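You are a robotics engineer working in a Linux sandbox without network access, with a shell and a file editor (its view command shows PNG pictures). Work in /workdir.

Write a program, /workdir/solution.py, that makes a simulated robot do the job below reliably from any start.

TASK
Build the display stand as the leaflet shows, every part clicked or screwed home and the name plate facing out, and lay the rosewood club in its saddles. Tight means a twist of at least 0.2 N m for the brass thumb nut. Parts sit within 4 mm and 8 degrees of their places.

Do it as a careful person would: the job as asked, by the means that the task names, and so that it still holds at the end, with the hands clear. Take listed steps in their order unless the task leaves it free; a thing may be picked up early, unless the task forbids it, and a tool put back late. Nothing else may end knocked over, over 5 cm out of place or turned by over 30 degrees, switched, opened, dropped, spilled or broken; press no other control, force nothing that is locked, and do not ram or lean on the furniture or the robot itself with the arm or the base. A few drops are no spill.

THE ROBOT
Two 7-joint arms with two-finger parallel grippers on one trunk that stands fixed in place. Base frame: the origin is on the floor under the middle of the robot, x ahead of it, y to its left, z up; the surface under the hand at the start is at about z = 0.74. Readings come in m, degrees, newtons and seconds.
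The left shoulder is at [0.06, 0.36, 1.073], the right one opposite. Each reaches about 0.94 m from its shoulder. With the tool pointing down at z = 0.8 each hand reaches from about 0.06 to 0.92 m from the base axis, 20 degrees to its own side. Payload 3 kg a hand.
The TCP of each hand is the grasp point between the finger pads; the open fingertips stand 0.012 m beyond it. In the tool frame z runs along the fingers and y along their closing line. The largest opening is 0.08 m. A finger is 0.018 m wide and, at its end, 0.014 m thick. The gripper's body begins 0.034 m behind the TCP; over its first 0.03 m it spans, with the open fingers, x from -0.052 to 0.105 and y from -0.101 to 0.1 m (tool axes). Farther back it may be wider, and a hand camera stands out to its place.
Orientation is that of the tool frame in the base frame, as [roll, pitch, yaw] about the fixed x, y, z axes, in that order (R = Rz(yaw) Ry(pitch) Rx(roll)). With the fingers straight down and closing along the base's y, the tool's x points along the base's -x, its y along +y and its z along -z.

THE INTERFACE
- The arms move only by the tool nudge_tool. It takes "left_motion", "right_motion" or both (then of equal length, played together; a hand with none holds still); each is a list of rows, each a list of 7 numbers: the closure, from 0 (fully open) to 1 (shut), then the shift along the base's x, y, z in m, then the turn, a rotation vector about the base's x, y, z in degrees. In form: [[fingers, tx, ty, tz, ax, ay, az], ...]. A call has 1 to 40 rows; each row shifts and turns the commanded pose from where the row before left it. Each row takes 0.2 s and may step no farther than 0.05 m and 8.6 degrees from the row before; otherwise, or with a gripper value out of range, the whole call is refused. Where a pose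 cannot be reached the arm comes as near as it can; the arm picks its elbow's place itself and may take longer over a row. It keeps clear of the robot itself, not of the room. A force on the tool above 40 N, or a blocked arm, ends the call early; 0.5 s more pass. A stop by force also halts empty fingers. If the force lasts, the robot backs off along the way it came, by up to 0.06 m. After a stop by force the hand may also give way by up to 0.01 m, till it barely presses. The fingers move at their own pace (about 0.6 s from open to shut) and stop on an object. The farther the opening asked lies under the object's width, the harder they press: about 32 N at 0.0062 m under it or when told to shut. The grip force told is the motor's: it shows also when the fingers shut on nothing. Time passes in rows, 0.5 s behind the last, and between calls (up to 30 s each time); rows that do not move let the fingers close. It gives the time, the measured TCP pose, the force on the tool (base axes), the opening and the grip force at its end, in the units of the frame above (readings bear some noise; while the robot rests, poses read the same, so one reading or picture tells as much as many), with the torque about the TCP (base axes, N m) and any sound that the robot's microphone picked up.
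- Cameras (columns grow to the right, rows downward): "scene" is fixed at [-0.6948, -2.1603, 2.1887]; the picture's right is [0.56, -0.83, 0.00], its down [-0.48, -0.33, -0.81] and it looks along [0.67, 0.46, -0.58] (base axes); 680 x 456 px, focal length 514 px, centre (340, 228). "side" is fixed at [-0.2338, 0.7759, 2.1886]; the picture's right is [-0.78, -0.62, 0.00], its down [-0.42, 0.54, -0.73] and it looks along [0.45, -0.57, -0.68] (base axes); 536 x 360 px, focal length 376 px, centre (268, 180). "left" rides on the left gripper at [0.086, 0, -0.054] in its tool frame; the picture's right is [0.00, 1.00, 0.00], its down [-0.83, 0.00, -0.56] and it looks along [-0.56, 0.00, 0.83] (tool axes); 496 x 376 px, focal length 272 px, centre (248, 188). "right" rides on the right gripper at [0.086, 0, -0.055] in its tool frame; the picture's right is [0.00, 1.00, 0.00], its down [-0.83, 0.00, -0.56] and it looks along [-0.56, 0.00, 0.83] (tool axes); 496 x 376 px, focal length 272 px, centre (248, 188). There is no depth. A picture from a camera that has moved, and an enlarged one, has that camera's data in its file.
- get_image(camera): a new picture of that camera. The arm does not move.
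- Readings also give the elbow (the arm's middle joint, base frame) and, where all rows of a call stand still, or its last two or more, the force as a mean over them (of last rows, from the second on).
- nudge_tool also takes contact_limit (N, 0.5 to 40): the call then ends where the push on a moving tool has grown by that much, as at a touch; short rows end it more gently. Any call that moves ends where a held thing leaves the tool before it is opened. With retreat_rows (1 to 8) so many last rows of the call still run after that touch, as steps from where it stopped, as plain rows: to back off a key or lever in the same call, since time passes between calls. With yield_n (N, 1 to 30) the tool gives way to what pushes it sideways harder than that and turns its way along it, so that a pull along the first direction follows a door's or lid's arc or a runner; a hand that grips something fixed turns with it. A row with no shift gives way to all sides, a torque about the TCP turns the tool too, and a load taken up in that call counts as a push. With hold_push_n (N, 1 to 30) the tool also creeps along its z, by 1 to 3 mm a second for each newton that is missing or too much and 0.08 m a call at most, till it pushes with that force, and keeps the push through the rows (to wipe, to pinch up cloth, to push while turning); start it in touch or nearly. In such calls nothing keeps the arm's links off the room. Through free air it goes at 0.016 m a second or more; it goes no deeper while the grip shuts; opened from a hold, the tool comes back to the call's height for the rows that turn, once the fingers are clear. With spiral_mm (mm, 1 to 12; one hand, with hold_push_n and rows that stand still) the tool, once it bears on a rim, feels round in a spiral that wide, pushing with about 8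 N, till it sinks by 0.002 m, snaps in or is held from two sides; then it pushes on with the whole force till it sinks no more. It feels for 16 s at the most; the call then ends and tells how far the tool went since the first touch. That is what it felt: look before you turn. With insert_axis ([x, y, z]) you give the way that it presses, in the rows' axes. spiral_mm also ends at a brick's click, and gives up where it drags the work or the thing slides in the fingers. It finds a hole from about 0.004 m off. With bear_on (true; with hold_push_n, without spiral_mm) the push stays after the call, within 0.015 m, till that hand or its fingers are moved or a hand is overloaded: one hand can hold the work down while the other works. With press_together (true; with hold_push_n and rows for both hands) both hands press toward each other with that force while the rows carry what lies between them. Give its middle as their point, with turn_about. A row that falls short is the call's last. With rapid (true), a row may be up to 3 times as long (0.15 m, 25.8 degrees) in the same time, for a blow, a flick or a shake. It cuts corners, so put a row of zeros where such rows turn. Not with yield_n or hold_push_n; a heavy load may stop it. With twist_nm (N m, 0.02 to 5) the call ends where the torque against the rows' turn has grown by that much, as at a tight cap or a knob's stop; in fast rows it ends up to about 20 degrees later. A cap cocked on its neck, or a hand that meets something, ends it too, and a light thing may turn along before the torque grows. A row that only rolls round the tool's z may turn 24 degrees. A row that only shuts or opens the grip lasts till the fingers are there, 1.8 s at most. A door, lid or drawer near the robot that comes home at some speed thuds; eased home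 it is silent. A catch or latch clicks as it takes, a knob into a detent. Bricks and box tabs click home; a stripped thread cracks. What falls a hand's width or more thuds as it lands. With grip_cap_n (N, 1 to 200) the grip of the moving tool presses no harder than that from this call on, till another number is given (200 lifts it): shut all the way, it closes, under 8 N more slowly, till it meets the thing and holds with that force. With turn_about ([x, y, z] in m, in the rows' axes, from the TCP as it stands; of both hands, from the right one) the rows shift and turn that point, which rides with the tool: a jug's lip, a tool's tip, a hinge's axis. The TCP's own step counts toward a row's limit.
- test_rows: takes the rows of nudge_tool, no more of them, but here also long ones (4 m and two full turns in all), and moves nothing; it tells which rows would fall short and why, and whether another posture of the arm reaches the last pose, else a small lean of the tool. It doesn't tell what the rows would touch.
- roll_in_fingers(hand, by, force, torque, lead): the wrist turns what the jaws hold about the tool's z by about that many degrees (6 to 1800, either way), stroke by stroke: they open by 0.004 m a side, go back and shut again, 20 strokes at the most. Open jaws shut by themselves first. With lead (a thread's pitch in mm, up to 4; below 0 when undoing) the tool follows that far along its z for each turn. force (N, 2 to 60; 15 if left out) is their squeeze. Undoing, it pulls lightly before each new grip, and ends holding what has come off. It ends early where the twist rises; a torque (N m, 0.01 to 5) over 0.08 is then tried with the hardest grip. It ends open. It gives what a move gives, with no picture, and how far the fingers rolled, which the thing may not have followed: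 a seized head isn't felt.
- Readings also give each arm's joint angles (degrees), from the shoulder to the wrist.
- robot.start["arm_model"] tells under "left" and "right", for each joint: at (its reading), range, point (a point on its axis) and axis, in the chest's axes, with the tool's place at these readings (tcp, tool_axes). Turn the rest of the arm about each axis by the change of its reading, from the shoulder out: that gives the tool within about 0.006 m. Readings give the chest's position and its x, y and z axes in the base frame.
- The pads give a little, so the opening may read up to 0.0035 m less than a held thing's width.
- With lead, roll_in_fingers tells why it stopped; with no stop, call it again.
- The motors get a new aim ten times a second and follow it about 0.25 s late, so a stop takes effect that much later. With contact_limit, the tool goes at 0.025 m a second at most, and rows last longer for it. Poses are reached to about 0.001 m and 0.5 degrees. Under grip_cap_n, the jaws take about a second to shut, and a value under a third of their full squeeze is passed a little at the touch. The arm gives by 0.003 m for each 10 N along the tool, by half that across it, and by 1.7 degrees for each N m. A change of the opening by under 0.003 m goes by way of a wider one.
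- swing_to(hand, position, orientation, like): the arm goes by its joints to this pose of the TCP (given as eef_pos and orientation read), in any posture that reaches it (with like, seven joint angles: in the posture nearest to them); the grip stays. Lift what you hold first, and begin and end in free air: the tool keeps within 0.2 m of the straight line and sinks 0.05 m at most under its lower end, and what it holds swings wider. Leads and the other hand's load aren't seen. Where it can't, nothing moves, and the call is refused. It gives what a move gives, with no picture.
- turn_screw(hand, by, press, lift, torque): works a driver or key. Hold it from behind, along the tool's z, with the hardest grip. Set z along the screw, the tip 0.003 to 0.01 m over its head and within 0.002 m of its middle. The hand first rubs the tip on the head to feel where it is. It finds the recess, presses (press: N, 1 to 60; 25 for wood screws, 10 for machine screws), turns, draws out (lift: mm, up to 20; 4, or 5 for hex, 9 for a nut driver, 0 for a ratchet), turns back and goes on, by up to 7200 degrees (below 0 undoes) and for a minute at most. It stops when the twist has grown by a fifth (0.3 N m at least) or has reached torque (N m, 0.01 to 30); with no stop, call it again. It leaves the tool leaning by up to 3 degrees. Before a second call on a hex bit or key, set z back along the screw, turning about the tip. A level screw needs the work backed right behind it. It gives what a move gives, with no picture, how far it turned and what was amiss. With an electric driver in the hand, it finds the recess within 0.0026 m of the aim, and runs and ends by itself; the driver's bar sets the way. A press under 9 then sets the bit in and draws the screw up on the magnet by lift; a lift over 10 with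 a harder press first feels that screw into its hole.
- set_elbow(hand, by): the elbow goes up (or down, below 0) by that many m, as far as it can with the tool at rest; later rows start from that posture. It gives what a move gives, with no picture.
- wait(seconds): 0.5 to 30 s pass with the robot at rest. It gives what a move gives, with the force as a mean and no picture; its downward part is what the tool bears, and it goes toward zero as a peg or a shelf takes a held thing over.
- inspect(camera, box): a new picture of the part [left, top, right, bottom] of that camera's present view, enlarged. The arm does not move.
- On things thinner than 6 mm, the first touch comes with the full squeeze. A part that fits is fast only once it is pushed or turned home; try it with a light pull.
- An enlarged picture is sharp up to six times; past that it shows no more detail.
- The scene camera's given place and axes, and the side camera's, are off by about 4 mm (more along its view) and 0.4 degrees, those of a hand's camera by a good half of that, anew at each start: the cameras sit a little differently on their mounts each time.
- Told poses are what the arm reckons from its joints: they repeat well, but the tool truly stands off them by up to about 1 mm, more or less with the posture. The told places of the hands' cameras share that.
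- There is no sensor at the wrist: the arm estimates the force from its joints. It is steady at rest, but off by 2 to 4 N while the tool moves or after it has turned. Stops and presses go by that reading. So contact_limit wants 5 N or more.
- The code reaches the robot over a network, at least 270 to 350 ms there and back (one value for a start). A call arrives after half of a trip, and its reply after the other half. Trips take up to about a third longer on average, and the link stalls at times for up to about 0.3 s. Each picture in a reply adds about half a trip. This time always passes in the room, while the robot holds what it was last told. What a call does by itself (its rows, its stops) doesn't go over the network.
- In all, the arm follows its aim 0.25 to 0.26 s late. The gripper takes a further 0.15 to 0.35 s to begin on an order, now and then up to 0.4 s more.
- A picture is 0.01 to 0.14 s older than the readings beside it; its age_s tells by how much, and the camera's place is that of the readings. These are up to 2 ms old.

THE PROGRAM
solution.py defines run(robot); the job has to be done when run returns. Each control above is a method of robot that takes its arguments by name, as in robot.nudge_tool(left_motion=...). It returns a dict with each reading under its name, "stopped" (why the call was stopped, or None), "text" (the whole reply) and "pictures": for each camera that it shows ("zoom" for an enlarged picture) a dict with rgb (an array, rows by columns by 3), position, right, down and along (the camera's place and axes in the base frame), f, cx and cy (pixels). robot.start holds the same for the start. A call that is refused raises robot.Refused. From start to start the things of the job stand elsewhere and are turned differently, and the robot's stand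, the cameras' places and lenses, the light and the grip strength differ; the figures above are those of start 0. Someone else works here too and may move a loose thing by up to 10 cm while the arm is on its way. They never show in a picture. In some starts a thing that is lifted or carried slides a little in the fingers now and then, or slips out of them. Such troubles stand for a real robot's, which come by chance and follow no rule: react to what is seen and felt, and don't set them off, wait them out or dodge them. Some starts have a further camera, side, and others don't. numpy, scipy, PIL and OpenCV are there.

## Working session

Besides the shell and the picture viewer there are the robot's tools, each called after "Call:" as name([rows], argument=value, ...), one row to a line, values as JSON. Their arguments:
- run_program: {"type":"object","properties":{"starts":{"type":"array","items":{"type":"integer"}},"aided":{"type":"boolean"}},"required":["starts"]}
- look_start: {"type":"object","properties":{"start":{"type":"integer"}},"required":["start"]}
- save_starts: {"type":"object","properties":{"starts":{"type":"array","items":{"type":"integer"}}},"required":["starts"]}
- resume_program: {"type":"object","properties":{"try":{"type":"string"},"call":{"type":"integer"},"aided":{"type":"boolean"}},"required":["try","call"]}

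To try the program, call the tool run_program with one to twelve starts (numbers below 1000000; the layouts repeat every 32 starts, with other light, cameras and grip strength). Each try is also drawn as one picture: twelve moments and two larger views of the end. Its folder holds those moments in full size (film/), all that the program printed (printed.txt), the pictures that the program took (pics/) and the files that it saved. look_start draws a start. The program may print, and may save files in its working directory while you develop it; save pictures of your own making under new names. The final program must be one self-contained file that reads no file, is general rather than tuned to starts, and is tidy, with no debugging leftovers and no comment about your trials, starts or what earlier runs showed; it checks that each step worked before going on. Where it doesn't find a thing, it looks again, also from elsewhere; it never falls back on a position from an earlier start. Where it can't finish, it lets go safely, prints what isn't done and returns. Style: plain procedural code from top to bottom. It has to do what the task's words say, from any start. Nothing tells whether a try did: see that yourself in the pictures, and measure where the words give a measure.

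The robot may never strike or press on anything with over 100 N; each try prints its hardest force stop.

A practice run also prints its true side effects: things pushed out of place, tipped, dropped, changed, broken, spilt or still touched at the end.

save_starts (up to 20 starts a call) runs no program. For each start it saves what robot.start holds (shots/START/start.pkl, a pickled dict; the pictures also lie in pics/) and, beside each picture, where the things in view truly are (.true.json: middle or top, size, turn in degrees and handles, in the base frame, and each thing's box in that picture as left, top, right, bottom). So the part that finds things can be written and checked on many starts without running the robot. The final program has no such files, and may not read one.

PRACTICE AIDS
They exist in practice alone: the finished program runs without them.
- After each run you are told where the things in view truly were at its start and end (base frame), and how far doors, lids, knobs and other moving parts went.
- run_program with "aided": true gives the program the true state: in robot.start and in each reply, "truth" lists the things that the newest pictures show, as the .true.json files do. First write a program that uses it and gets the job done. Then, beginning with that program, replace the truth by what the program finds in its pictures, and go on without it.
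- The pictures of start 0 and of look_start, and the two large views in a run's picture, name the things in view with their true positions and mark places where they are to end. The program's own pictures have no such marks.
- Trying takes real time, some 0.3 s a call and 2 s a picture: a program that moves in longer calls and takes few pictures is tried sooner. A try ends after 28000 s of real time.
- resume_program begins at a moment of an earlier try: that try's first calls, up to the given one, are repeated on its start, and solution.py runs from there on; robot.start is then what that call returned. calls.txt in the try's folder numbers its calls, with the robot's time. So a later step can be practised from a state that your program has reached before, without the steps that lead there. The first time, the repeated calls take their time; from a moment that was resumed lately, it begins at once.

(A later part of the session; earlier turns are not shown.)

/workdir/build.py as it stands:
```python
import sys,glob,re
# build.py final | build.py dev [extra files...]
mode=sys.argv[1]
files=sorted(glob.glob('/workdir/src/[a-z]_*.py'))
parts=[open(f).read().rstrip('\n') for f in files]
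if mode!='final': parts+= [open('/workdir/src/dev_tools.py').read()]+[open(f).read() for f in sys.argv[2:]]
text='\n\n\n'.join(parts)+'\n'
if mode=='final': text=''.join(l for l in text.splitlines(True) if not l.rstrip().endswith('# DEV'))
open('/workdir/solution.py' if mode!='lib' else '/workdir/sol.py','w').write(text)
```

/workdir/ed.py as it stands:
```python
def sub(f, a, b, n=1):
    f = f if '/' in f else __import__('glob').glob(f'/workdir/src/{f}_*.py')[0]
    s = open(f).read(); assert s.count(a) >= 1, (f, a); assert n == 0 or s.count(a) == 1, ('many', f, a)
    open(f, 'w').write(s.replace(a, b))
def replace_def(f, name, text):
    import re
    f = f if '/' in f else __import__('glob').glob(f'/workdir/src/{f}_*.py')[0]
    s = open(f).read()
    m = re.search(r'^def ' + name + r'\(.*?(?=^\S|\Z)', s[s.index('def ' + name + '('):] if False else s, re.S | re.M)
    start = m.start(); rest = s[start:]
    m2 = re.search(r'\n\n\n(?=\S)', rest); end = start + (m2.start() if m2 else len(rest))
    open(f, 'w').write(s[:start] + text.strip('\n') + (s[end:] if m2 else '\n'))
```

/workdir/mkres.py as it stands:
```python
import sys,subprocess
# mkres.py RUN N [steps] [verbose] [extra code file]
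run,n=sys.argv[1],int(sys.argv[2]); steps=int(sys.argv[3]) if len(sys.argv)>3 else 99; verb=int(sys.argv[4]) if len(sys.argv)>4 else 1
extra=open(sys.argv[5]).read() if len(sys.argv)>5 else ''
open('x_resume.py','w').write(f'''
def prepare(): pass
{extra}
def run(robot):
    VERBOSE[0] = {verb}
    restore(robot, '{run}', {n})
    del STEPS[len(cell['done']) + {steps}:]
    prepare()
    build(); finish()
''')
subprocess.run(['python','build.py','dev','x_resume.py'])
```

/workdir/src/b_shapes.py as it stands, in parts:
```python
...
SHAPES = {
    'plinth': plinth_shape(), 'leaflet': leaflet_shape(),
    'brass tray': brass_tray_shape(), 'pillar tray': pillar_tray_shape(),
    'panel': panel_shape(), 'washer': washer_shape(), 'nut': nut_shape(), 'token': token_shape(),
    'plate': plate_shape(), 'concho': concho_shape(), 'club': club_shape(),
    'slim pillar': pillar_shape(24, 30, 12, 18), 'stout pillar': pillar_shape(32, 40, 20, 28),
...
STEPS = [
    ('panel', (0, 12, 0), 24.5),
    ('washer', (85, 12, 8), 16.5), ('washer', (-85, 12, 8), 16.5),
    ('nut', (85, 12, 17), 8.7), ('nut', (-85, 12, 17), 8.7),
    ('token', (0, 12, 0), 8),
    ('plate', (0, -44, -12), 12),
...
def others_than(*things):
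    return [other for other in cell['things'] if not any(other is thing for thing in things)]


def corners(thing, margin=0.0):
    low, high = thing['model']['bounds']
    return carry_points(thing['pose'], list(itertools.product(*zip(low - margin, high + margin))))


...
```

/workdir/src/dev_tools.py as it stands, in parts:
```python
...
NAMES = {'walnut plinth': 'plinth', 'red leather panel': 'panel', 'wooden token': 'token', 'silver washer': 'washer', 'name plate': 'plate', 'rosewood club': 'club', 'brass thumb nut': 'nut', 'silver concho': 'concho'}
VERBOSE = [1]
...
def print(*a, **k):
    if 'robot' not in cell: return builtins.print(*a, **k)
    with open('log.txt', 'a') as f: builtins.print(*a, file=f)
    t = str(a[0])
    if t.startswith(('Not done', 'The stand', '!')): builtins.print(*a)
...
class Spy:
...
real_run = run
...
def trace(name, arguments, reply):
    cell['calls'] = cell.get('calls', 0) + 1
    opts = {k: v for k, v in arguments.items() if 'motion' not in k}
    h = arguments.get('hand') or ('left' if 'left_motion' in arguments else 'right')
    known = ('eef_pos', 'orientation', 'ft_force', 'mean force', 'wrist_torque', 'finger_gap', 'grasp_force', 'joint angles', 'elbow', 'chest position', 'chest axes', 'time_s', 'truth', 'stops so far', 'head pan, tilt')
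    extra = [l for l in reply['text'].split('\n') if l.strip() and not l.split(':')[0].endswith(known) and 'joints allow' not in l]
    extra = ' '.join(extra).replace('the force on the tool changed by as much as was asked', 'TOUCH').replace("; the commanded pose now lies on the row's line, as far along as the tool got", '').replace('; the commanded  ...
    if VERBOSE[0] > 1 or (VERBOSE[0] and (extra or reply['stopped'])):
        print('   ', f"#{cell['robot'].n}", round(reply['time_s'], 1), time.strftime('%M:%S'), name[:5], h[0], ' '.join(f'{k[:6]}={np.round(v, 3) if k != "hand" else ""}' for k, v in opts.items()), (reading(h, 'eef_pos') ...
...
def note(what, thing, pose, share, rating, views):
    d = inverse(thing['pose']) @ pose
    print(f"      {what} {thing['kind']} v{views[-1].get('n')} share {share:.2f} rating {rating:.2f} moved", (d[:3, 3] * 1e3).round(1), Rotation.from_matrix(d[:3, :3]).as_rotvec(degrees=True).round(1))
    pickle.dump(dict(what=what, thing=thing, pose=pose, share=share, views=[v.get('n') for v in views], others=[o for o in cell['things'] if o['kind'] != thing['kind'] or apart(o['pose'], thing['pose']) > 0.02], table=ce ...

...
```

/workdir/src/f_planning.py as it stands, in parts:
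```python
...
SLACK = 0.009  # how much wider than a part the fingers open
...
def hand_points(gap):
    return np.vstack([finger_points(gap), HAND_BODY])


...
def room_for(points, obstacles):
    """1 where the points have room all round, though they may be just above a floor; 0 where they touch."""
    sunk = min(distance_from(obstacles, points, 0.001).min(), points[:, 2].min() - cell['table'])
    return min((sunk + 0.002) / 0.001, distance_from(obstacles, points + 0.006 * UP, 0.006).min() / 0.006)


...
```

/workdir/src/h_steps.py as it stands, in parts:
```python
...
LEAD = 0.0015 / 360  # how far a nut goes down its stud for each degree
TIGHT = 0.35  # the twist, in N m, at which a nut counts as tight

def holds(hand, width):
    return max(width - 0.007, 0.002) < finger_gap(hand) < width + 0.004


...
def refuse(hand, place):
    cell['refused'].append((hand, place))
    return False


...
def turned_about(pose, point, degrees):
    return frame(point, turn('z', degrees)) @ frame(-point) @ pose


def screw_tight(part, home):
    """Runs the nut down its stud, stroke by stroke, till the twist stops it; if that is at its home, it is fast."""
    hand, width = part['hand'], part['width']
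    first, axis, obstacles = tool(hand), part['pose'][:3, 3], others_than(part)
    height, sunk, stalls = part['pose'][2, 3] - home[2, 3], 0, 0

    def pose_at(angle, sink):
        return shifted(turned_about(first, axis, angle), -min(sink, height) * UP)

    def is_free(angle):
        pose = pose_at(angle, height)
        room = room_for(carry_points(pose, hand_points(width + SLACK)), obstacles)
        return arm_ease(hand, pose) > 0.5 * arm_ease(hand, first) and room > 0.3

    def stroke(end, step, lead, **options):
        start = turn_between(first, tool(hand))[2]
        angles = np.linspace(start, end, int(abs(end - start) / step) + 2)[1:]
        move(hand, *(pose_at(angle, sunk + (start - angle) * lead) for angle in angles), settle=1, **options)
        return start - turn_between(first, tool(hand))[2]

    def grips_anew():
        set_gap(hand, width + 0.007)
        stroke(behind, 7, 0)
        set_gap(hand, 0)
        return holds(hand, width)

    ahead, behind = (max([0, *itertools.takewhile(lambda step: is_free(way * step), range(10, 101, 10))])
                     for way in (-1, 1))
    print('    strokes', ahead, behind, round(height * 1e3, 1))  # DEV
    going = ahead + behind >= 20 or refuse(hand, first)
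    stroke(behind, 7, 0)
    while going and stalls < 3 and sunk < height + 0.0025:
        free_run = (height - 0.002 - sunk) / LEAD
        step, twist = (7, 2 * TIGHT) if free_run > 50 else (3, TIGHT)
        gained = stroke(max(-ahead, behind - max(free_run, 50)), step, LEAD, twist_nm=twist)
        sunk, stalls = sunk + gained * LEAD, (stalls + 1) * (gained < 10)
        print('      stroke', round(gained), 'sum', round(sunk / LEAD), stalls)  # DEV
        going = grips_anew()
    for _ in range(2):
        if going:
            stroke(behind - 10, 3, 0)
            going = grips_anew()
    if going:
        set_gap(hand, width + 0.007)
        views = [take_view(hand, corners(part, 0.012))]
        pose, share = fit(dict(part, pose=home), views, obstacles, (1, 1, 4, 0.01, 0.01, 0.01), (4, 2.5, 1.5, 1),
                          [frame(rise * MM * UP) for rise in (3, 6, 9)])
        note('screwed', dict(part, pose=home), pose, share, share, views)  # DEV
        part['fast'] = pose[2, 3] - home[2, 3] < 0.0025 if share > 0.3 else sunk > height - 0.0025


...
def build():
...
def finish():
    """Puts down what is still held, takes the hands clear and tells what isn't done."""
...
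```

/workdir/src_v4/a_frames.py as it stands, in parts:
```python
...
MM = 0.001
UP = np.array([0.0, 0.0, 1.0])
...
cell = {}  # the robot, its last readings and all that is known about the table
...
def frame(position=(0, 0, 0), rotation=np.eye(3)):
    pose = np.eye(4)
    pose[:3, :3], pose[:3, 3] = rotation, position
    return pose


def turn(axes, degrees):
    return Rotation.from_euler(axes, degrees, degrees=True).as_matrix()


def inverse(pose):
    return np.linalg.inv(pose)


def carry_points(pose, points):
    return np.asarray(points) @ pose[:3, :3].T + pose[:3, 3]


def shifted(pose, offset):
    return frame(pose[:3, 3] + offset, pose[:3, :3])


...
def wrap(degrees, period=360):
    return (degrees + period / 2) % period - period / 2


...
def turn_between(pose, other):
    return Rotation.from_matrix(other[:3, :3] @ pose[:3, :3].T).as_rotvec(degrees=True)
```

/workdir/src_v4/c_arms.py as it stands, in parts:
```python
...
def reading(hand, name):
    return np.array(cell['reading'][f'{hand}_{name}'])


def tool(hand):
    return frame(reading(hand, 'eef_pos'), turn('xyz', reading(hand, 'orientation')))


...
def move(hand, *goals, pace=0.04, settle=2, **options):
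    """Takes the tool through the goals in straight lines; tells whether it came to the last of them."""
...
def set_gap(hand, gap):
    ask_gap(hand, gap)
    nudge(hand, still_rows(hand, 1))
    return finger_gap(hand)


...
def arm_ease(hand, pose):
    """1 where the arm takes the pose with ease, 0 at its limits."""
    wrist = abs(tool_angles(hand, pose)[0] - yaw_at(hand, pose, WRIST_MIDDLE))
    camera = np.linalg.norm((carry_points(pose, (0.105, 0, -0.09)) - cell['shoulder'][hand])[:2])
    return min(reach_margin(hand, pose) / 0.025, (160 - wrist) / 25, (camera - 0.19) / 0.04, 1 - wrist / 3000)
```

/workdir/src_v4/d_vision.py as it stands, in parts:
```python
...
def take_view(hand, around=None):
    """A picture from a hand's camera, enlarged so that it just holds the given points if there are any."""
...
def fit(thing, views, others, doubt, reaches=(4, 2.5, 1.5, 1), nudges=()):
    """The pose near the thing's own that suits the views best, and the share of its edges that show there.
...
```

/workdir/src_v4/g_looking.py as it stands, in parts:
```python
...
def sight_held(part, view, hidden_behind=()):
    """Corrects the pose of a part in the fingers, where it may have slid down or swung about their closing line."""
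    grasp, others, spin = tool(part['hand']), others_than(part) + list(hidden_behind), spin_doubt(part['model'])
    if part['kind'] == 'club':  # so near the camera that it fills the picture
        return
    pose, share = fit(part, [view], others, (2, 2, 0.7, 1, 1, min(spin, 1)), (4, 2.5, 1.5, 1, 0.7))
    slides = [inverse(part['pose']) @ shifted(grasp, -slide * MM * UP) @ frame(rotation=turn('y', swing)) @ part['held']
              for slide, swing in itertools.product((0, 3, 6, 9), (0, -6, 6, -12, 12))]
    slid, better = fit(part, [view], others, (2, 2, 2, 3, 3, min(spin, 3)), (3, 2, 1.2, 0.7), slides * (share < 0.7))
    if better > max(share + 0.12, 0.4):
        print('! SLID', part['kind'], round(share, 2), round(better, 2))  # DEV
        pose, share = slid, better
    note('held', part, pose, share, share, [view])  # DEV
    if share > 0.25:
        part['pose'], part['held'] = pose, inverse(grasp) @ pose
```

```bash
cd /workdir && awk '/^def prepare/{f=1} f' runs/027*/solution.py | head -70; awk '/^def prepare/{f=1} f' runs/026*/solution.py | head -0; grep -v "^   " runs/026*/log.txt | tail -32 | cut -c1-170
```

```text
def prepare(): pass
def screw_tight(plan, home):
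    VERBOSE[0] = 0
    hand, part, width = plan['hand'], plan['part'], plan['grip']['width']
    first, axis = tool(hand), part['pose'][:3, 3]
    height = part['pose'][2, 3] - home[2, 3]
    def pose_at(angle, sink): return shifted(turned_about(first, axis, angle), -min(sink, height) * UP)
    def stroke(start, end, sink, further, step=7, **options):
        count = int(abs(end - start) // step + 2)
        return move(hand, *map(pose_at, np.linspace(start, end, count)[1:], np.linspace(sink, sink + further, count)[1:]), **options)
    def angle(): return turn_between(first, tool(hand))[2]
    def show(tag):
        T = reading(hand, 'wrist_torque')[2]; st = cell['reading']['stopped']
        tr = cell['robot'].get_image(camera=hand)['truth']
        print(tag, round(angle(), 1), T, (st or '')[:20], [(t['centre'][:2], t['yaw']) for t in tr if t['name'] in ('walnut plinth', 'brass thumb nut')][:2])
    sink = total = 0
    stroke(0, 30, 0, 0)
    for k in range(29):
        back = 30; ahead = -100 if k < 12 else -20
        lim = (0.2, 0.3, 0.4)[k % 3]
        gain = (back - ahead) / 360 * LEAD
        stroke(back, ahead, sink, gain, step=7 if k < 12 else 3, settle=2, **({} if k < 12 else dict(twist_nm=lim)))
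        total += back - angle(); sink = total / 360 * LEAD
        if k >= 11: show(f'{total:.0f} lim {lim}')
        set_gap(hand, width + 0.007)
        stroke(angle(), back, sink, 0)
        set_gap(hand, 0)
    for k in range(12):
        move(hand, pose_at(30 + 1.5 * (k + 1), sink), settle=0); show('undo')
    return True

def run(robot):
    VERBOSE[0] = 1
    restore(robot, '024_start103', 311)
    del STEPS[len(cell['done']) + 1:]
    prepare()
    build(); finish()

right_joint angles: [-29.1, -25.3, -9.6, 152.3, -5.0, 52.9, -34.9]
right_elbow: [-0.001, -0.342, 1.3928]
left joints allow a turn about the tool's z of: [60.0, -290.0]
chest position: [-0.0, -0.0001, 1.073]
chest axes: [[1.0, 0.0, -0.0001], [0.0, 1.0, 0.0], [0.0001, 0.0, 1.0]]
130 [-0.15 -0.15 -0.13 -0.18 -0.15 -0.15] [([0.784, -0.019, 0.764], -85.0), ([0.789, 0.067, 0.796], 161.0)]
260 [-0.13 -0.11 -0.13 -0.13 -0.13 -0.14] [([0.784, -0.019, 0.764], -85.0), ([0.788, 0.067, 0.795], 32.0)]
390 [-0.13 -0.15 -0.17 -0.26 -0.27 -0.26] [([0.784, -0.019, 0.764], -85.0), ([0.788, 0.067, 0.795], -98.0)]
520 [-0.13 -0.11 -0.11 -0.17 -0.13 -0.14] [([0.784, -0.018, 0.764], -85.0), ([0.789, 0.067, 0.794], 132.0)]
650 [-0.07 -0.05 -0.05 -0.08 -0.06 -0.03] [([0.784, -0.018, 0.764], -85.0), ([0.789, 0.067, 0.794], 1.0)]
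780 [-0.11 -0.12 -0.07 -0.08 -0.04 -0.03] [([0.784, -0.018, 0.764], -85.0), ([0.789, 0.067, 0.793], -129.0)]
910 [-0.2  -0.13 -0.13 -0.2  -0.22 -0.22] [([0.784, -0.018, 0.764], -85.0), ([0.789, 0.067, 0.793], 102.0)]
1040 [-0.31 -0.32 -0.3  -0.25 -0.26 -0.23] [([0.784, -0.018, 0.764], -85.0), ([0.789, 0.067, 0.793], -28.0)]
1170 [-0.08 -0.08 -0.09 -0.14 -0.13 -0.17] [([0.784, -0.018, 0.764], -85.0), ([0.788, 0.067, 0.792], -158.0)]
1300 [-0.08 -0.09 -0.18 -0.14 -0.13 -0.13] [([0.784, -0.018, 0.764], -85.0), ([0.789, 0.067, 0.792], 73.0)]
1430 [-0.08  0.02  0.06  0.06  0.06  0.12] [([0.784, -0.018, 0.764], -85.0), ([0.789, 0.067, 0.791], -56.0)]
1560 [-0.39 -0.24 -0.33 -0.23 -0.25 -0.23] [([0.784, -0.018, 0.764], -85.0), ([0.789, 0.067, 0.791], 174.0)]
1610 [-0.04 -0.02 -0.08 -0.16 -0.14 -0.13] [([0.784, -0.018, 0.764], -85.0), ([0.789, 0.067, 0.791], 124.0)]
1660 [-0.11 -0.06  0.02 -0.06 -0.04 -0.06] [([0.784, -0.018, 0.764], -85.0), ([0.789, 0.068, 0.79], 74.0)]
1710 [-0.21 -0.22 -0.15 -0.07 -0.05 -0.02] [([0.784, -0.018, 0.764], -85.0), ([0.789, 0.068, 0.79], 24.0)]
1760 [-0.25 -0.22 -0.17 -0.15 -0.15 -0.16] [([0.784, -0.018, 0.764], -85.0), ([0.789, 0.068, 0.79], -26.0)]
1810 [-0.17 -0.2  -0.18 -0.15 -0.15 -0.16] [([0.784, -0.018, 0.764], -85.0), ([0.789, 0.068, 0.79], -77.0)]
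1860 [-0.07 -0.08 -0.13 -0.12 -0.13 -0.11] [([0.784, -0.018, 0.764], -85.0), ([0.788, 0.068, 0.79], -126.0)]
1910 [-0.21 -0.21 -0.11 -0.15 -0.15 -0.15] [([0.784, -0.018, 0.764], -85.0), ([0.789, 0.068, 0.79], -177.0)]
1960 [-0.12 -0.25 -0.19 -0.13 -0.1  -0.12] [([0.784, -0.018, 0.764], -85.0), ([0.788, 0.068, 0.789], 146.0)]
2010 [ 0.02  0.02 -0.11 -0.09 -0.13 -0.15] [([0.785, -0.017, 0.764], -85.0), ([0.789, 0.069, 0.789], 139.0)]
2060 [-0.17 -0.2  -0.11 -0.04 -0.07 -0.09] [([0.784, -0.016, 0.764], -85.0), ([0.788, 0.069, 0.789], 139.0)]
2110 [-0.04  0.08  0.04 -0.01 -0.01 -0.03] [([0.784, -0.016, 0.764], -85.0), ([0.789, 0.07, 0.789], 136.0)]
2160 [ 0.11 -0.1   0.13 -0.1  -0.14 -0.14] [([0.784, -0.016, 0.764], -85.0), ([0.789, 0.07, 0.789], 135.0)]
2210 [ 0.25  0.2  -0.13 -0.15 -0.16 -0.17] [([0.784, -0.016, 0.764], -85.0), ([0.788, 0.07, 0.789], 135.0)]
2260 [ 0.1  -0.1   0.03 -0.11 -0.13 -0.13] [([0.784, -0.016, 0.764], -85.0), ([0.788, 0.07, 0.789], 135.0)]
The stand is built and the club is on it.
```

```bash
cd /workdir && ls -l --time-style=full-iso runs/024_start86/s*.pkl | awk '{print $7,$9}' | cut -c1-8,19-; grep STEP runs/024_start86/log.txt; for r in 026 027; do ls -l --time-style=full-iso runs/$r*/solution.py runs/$r*/printed.txt | awk '{print $7,$9}'; tail -1 runs/$r*/calls.txt; done
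```

```text
13:16:11 runs/024_start86/s052.pkl
13:17:06 runs/024_start86/s074.pkl
13:17:52 runs/024_start86/s097.pkl
13:18:18 runs/024_start86/s113.pkl
13:19:59 runs/024_start86/s173.pkl
13:20:41 runs/024_start86/s196.pkl
13:21:16 runs/024_start86/s213.pkl
13:27:07 runs/024_start86/s297.pkl
13:27:53 runs/024_start86/s313.pkl
13:32:53 runs/024_start86/s391.pkl
13:33:34 runs/024_start86/s413.pkl
13:33:46 runs/024_start86/s419.pkl
13:34:24 runs/024_start86/s440.pkl
13:34:58 runs/024_start86/s462.pkl
13:35:38 runs/024_start86/s486.pkl
13:36:13 runs/024_start86/s508.pkl
13:36:54 runs/024_start86/s531.pkl
13:37:32 runs/024_start86/s547.pkl
13:38:09 runs/024_start86/s568.pkl
13:38:50 runs/024_start86/s590.pkl
13:39:02 runs/024_start86/s602.pkl
STEP panel (0, 12, 0) 89.1
STEP washer (85, 12, 8) 158.1
STEP washer (-85, 12, 8) 204.7
STEP nut (85, 12, 17) 436.1
STEP nut (-85, 12, 17) 777.7
STEP token (0, 12, 0) 1090.6
STEP plate (0, -44, -12) 1135.3
STEP concho (110, -42, -10) 1192.8
STEP concho (-110, -42, -10) 1234.4
STEP slim pillar (-175, 12, -11.5) 1283.3
STEP stout pillar (175, 12, -11.5) 1319.2
STEP small saddle (-175, 12, 55) 1367.8
STEP large saddle (175, 12, 55) 1448.8
STEP club (-23.5, 8.5, 68) 1490.5
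14:33:24.041799722 runs/026_start103/printed.txt
14:24:05.820256691 runs/026_start103/solution.py
568 1231.9 s nudge_tool
15:11:11.130395861 runs/027_start103/printed.txt
15:03:49.596117976 runs/027_start103/solution.py
492 1113.6 s nudge_tool
```

```bash
cd /workdir && for d in runs/01[5-9]* runs/02[0-4]*; do echo $d $(ls -l --time-style=full-iso $d/solution.py $d/printed.txt | awk '{print substr($7,1,8)}' | tac) $(tail -1 $d/calls.txt); done
```

```text
runs/015_start72 10:05:58 10:05:58 182 446.1 s get_image
runs/016_start72 10:13:22 10:13:23 381 737.3 s wait
runs/017_start72 10:28:10 10:32:14 197 488.1 s nudge_tool
runs/018_start72 11:30:48 11:30:49 172 447.9 s nudge_tool
runs/019_start66 11:37:44 11:37:44 213 800.9 s get_image
runs/020_start66 11:56:42 11:56:42 296 708.9 s nudge_tool
runs/021_start64 12:35:02 12:36:42 53 92.8 s get_image
runs/021_start72 12:35:02 12:36:42 52 88.6 s get_image
runs/021_start75 12:35:02 12:36:46 53 94.5 s get_image
runs/021_start77 12:35:03 12:36:46 53 94.7 s get_image
runs/022_start75 12:38:30 12:41:14 86 181.4 s nudge_tool
runs/022_start77 12:38:30 12:40:39 64 146.3 s nudge_tool
runs/023_start75 12:44:51 13:04:22 564 1464.0 s nudge_tool
runs/023_start77 12:44:51 12:55:39 365 889.2 s swing_to
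runs/024_start103 13:14:33 13:42:12 735 1835.3 s swing_to
runs/024_start77 13:14:32 13:43:34 755 1753.2 s swing_to
runs/024_start85 13:14:32 13:17:42 88 213.4 s inspect
runs/024_start86 13:14:33 13:39:47 637 1575.8 s swing_to
```

```bash
cd /workdir && cat > e3.py <<'EOF'
from ed import *
sub('h', "TIGHT = 0.35  # the twist, in N m, at which a nut counts as tight", "TIGHT = 0.35  # the twist, in N m, by which a nut is felt to be tight")
replace_def('h', 'screw_tight', '''
def screw_tight(part, home):
    """Runs the nut down its stud, stroke by stroke, and on till it is tight; if that is at its home, it is fast."""
    hand, width = part['hand'], part['width']
    first, axis, obstacles = tool(hand), part['pose'][:3, 3], others_than(part)
    height, sunk, stops = part['pose'][2, 3] - home[2, 3], 0, 0

    def pose_at(angle, sink):
        return shifted(turned_about(first, axis, angle), -min(sink, height) * UP)

    def is_free(angle):
        pose = pose_at(angle, height)
        room = room_for(carry_points(pose, hand_points(width + SLACK)), obstacles)
        return arm_ease(hand, pose) > 0.5 * arm_ease(hand, first) and room > 0.3

    def stroke(end, step, lead, **options):
        start = turn_between(first, tool(hand))[2]
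        angles = np.linspace(start, end, int(abs(end - start) / step) + 2)[1:]
        move(hand, *(pose_at(angle, sunk + (behind - angle) * lead) for angle in angles), settle=1, **options)

    ahead, behind = (way * max([0, *itertools.takewhile(lambda step: is_free(way * step), range(10, 101, 10))])
                     for way in (-1, 1))
    print('    strokes', ahead, behind, round(height * 1e3, 1))  # DEV
    if behind - ahead < 20:
        refuse(hand, first)
        return
    stroke(behind, 7, 0)
    while stops < 6 and sunk < height + 0.003:
        free_run = (height - 0.002 - sunk) / LEAD
        end = max(ahead, behind - max(free_run, 45))
        if free_run > 45:
            stroke(end, 7, LEAD)
        else:
            stroke(end, 3, LEAD, twist_nm=TIGHT)
            if cell['reading']['stopped']:
                stroke(end, 3, LEAD)
                stops += 1
            else:
                stops = max(stops - 1, 0)
        sunk += (behind - end) * LEAD
        print('      stroke', round(behind - end), 'sum', round(sunk / LEAD), stops, reading(hand, 'wrist_torque')[2])  # DEV
        set_gap(hand, width + 0.007)
        stroke(behind, 7, 0)
        set_gap(hand, 0)
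        if not holds(hand, width):
            return
    set_gap(hand, width + 0.007)
    views = [take_view(hand, corners(part, 0.012))]
    pose, share = fit(dict(part, pose=home), views, obstacles, (1, 1, 4, 0.01, 0.01, 0.01), (4, 2.5, 1.5, 1),
                      [frame(rise * MM * UP) for rise in (3, 6, 9)])
    note('screwed', dict(part, pose=home), pose, share, share, views)  # DEV
    part['fast'] = pose[2, 3] - home[2, 3] < 0.0025 if share > 0.3 else stops >= 6
''')
sub('/workdir/src/dev_tools.py', "if VERBOSE[0] > 1 or (VERBOSE[0] and (extra or reply['stopped'])):", "if VERBOSE[0] > 1 or (VERBOSE[0] and (extra or reply['stopped']) and 'twist_nm' not in opts):")
sub('g', "print('! SLID'", "print('      SLID'")
EOF
python e3.py && python build.py dev && python lint.py | grep -v "unused local" | head -3; cat > chk.py <<'EOF'
import re,sys,glob,numpy as np
# judge runs by the 'truly, at the end' line if it is stored
for d in sorted(glob.glob('runs/'+sys.argv[1]+'*')):
    print(d, [f for f in __import__('os').listdir(d) if f.endswith('.txt') or f.endswith('.json')])
EOF
python chk.py 029; cat runs/029*/printed.txt
```

```text
unused globals ['draw', 'montage', 'restore', 'shot', 'truth_things']
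REDEFINED run
long lines [613, 825, 969, 1022, 1123, 1156, 1420, 1457, 1473, 1875, 1876, 1909, 1920, 1922, 1940, 1941, 1942, 1944, 1953, 1965, 1970, 1973, 1979, 1986, 1989, 1990]
runs/029_start103 ['log.txt', 'calls.txt', 'printed.txt']
! SLID nut 0.66 0.88
The stand is built and the club is on it.
```

```bash
cd /workdir && cat >> src/dev_tools.py <<'EOF'

def judge(robot):
    T = []
    for cam in ('scene', 'side', 'left', 'right'):
        try: r = robot.get_image(camera=cam)
        except robot.Refused: continue
        for t in r.get('truth') or []:
            if 'yaw' in t and not any(o['name'] == t['name'] and np.abs(np.subtract(o['centre'], t['centre'])).max() < 0.003 for o in T): T.append(t)
    P = [t for t in T if t['name'] == 'walnut plinth']
    if not P: return
    into = inverse(frame([*P[0]['centre'][:2], P[0]['foot_top_z'][0] + 0.024], turn('z', P[0]['yaw']))); out = []
    for kind, foot, _ in ALL_STEPS:
        want = np.array(foot) * MM + SHAPES[kind]['bounds'].mean(0)
        c = [(np.linalg.norm(carry_points(into, t['centre']) - want), t) for t in T if NAMES.get(t['name'], t['name']) == kind]
        if not c: out.append(kind + ' unseen'); continue
        d, t = min(c, key=lambda e: e[0]); per = SHAPES[kind]['period']
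        spin = wrap(t['yaw'] - P[0]['yaw'], per) if per else 0
        if d > 0.0028 or t['tilt'] > 3 or abs(spin) > 3: out.append(f"{kind} off {((carry_points(into, t['centre']) - want) * 1e3).round(1)} tilt {t['tilt']} spin {spin}")
    print('! JUDGE', out)
ALL_STEPS = list(STEPS)
def run(robot):
    real_run(Spy(robot)); judge(robot)
EOF
python - <<'EOF'
s=open('/workdir/src/dev_tools.py').read()
s=s.replace("def run(robot):\n    real_run(Spy(robot))\n","",1); open('/workdir/src/dev_tools.py','w').write(s)
s=open('/workdir/mkres.py').read()
s=s.replace("build(); finish()","build(); finish(); judge(robot)"); open('/workdir/mkres.py','w').write(s)
EOF
python build.py dev && python lint.py | grep -v "unused local" | head -2; df -h /workdir | tail -1; du -sh runs; free -g
```

```text
unused globals ['draw', 'montage', 'restore', 'shot', 'truth_things']
REDEFINED run
/dev/vda        252G  6.3G   75G   8% /
4.7G	runs
               total        used        free      shared  buff/cache   available
Mem:               3           0           3           0           0           3
Swap:              0           0           0
```

```bash
cd /workdir && python build.py lib >/dev/null; cat t5.py | head -30; python - <<'EOF'
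import subprocess,resource,time
t=time.time(); print(subprocess.run(['python','t5.py','33'],capture_output=True,text=True).stdout[-600:]); print(resource.getrusage(resource.RUSAGE_CHILDREN).ru_maxrss/1e3,'MB',time.time()-t)
EOF
python build.py dev
```

```text
from t import *
cell['table']=0.74
WANT=['plinth','leaflet','brass tray','pillar tray']+[k for k,_,_ in STEPS]
rows=[]
for s in map(int,sys.argv[1:]):
    views,T=survey_views(s); cell['things']=[]; cell['phantoms']=[]; cell['rated']=[]
    t0=time.time(); cell['table top']=find_table_top(views); H=cell['table top'][:,0]; cl=[t for t in T if t['kind']=='club'][0]['pose'][:2,3]; print('  table',H.min(0)-cl,H.max(0)-cl,round(cv2.contourArea(H),2))
    F=search(views,WANT)
    bad=[]
    for t in T:
        c=[f for f in F if f['kind']==t['kind']]
        f=min(c,key=lambda f:apart(f['pose'],t['pose']),default=None)
        if f is None: bad.append((t['kind'],'MISSING',t['pose'][:3,3])); continue
        e=np.r_[(f['pose']-t['pose'])[:3,3]*1e3,wrap(heading(f['pose'][:3,0])-heading(t['pose'][:3,0]),t['model']['period'] or 1e-9)]
        rows.append((s,t['kind'],e,f['note']))
        if np.abs(e[:3]).max()>3 or abs(e[3])>3: bad.append((t['kind'],e.round(1),f['note'][:2]))
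    false=[(r,th['kind'],tuple(th['pose'][:2,3].round(3).tolist())) for r,th in cell['rated'] if not any(apart(th['pose'],t['pose'])<0.015 and t['kind']==th['kind'] for t in T) and not overlaps(th,T,0.12) and from_table_edge(middle(th))>0]
    print(s,len(T),len(F),round(time.time()-t0,1),bad,'false',[(round(r,2),k,p) for r,k,p in sorted(false,reverse=True)[:3]],flush=True)
pickle.dump(rows,open(f'rows{sys.argv[1]}.pkl','wb'))
  table [-0.094 -0.617] [0.674 0.635] 0.96
33 18 18 35.6 [('leaflet', array([ 2.1, -7.5, -0.3,  0.3]), (0.73, 0.84))] false [(0.67, 'leaflet', (0.658, -0.591)), (0.64, 'leaflet', (0.703, -0.591)), (0.64, 'washer', (0.767, 0.274))]

524.488 MB 37.533145904541016
```

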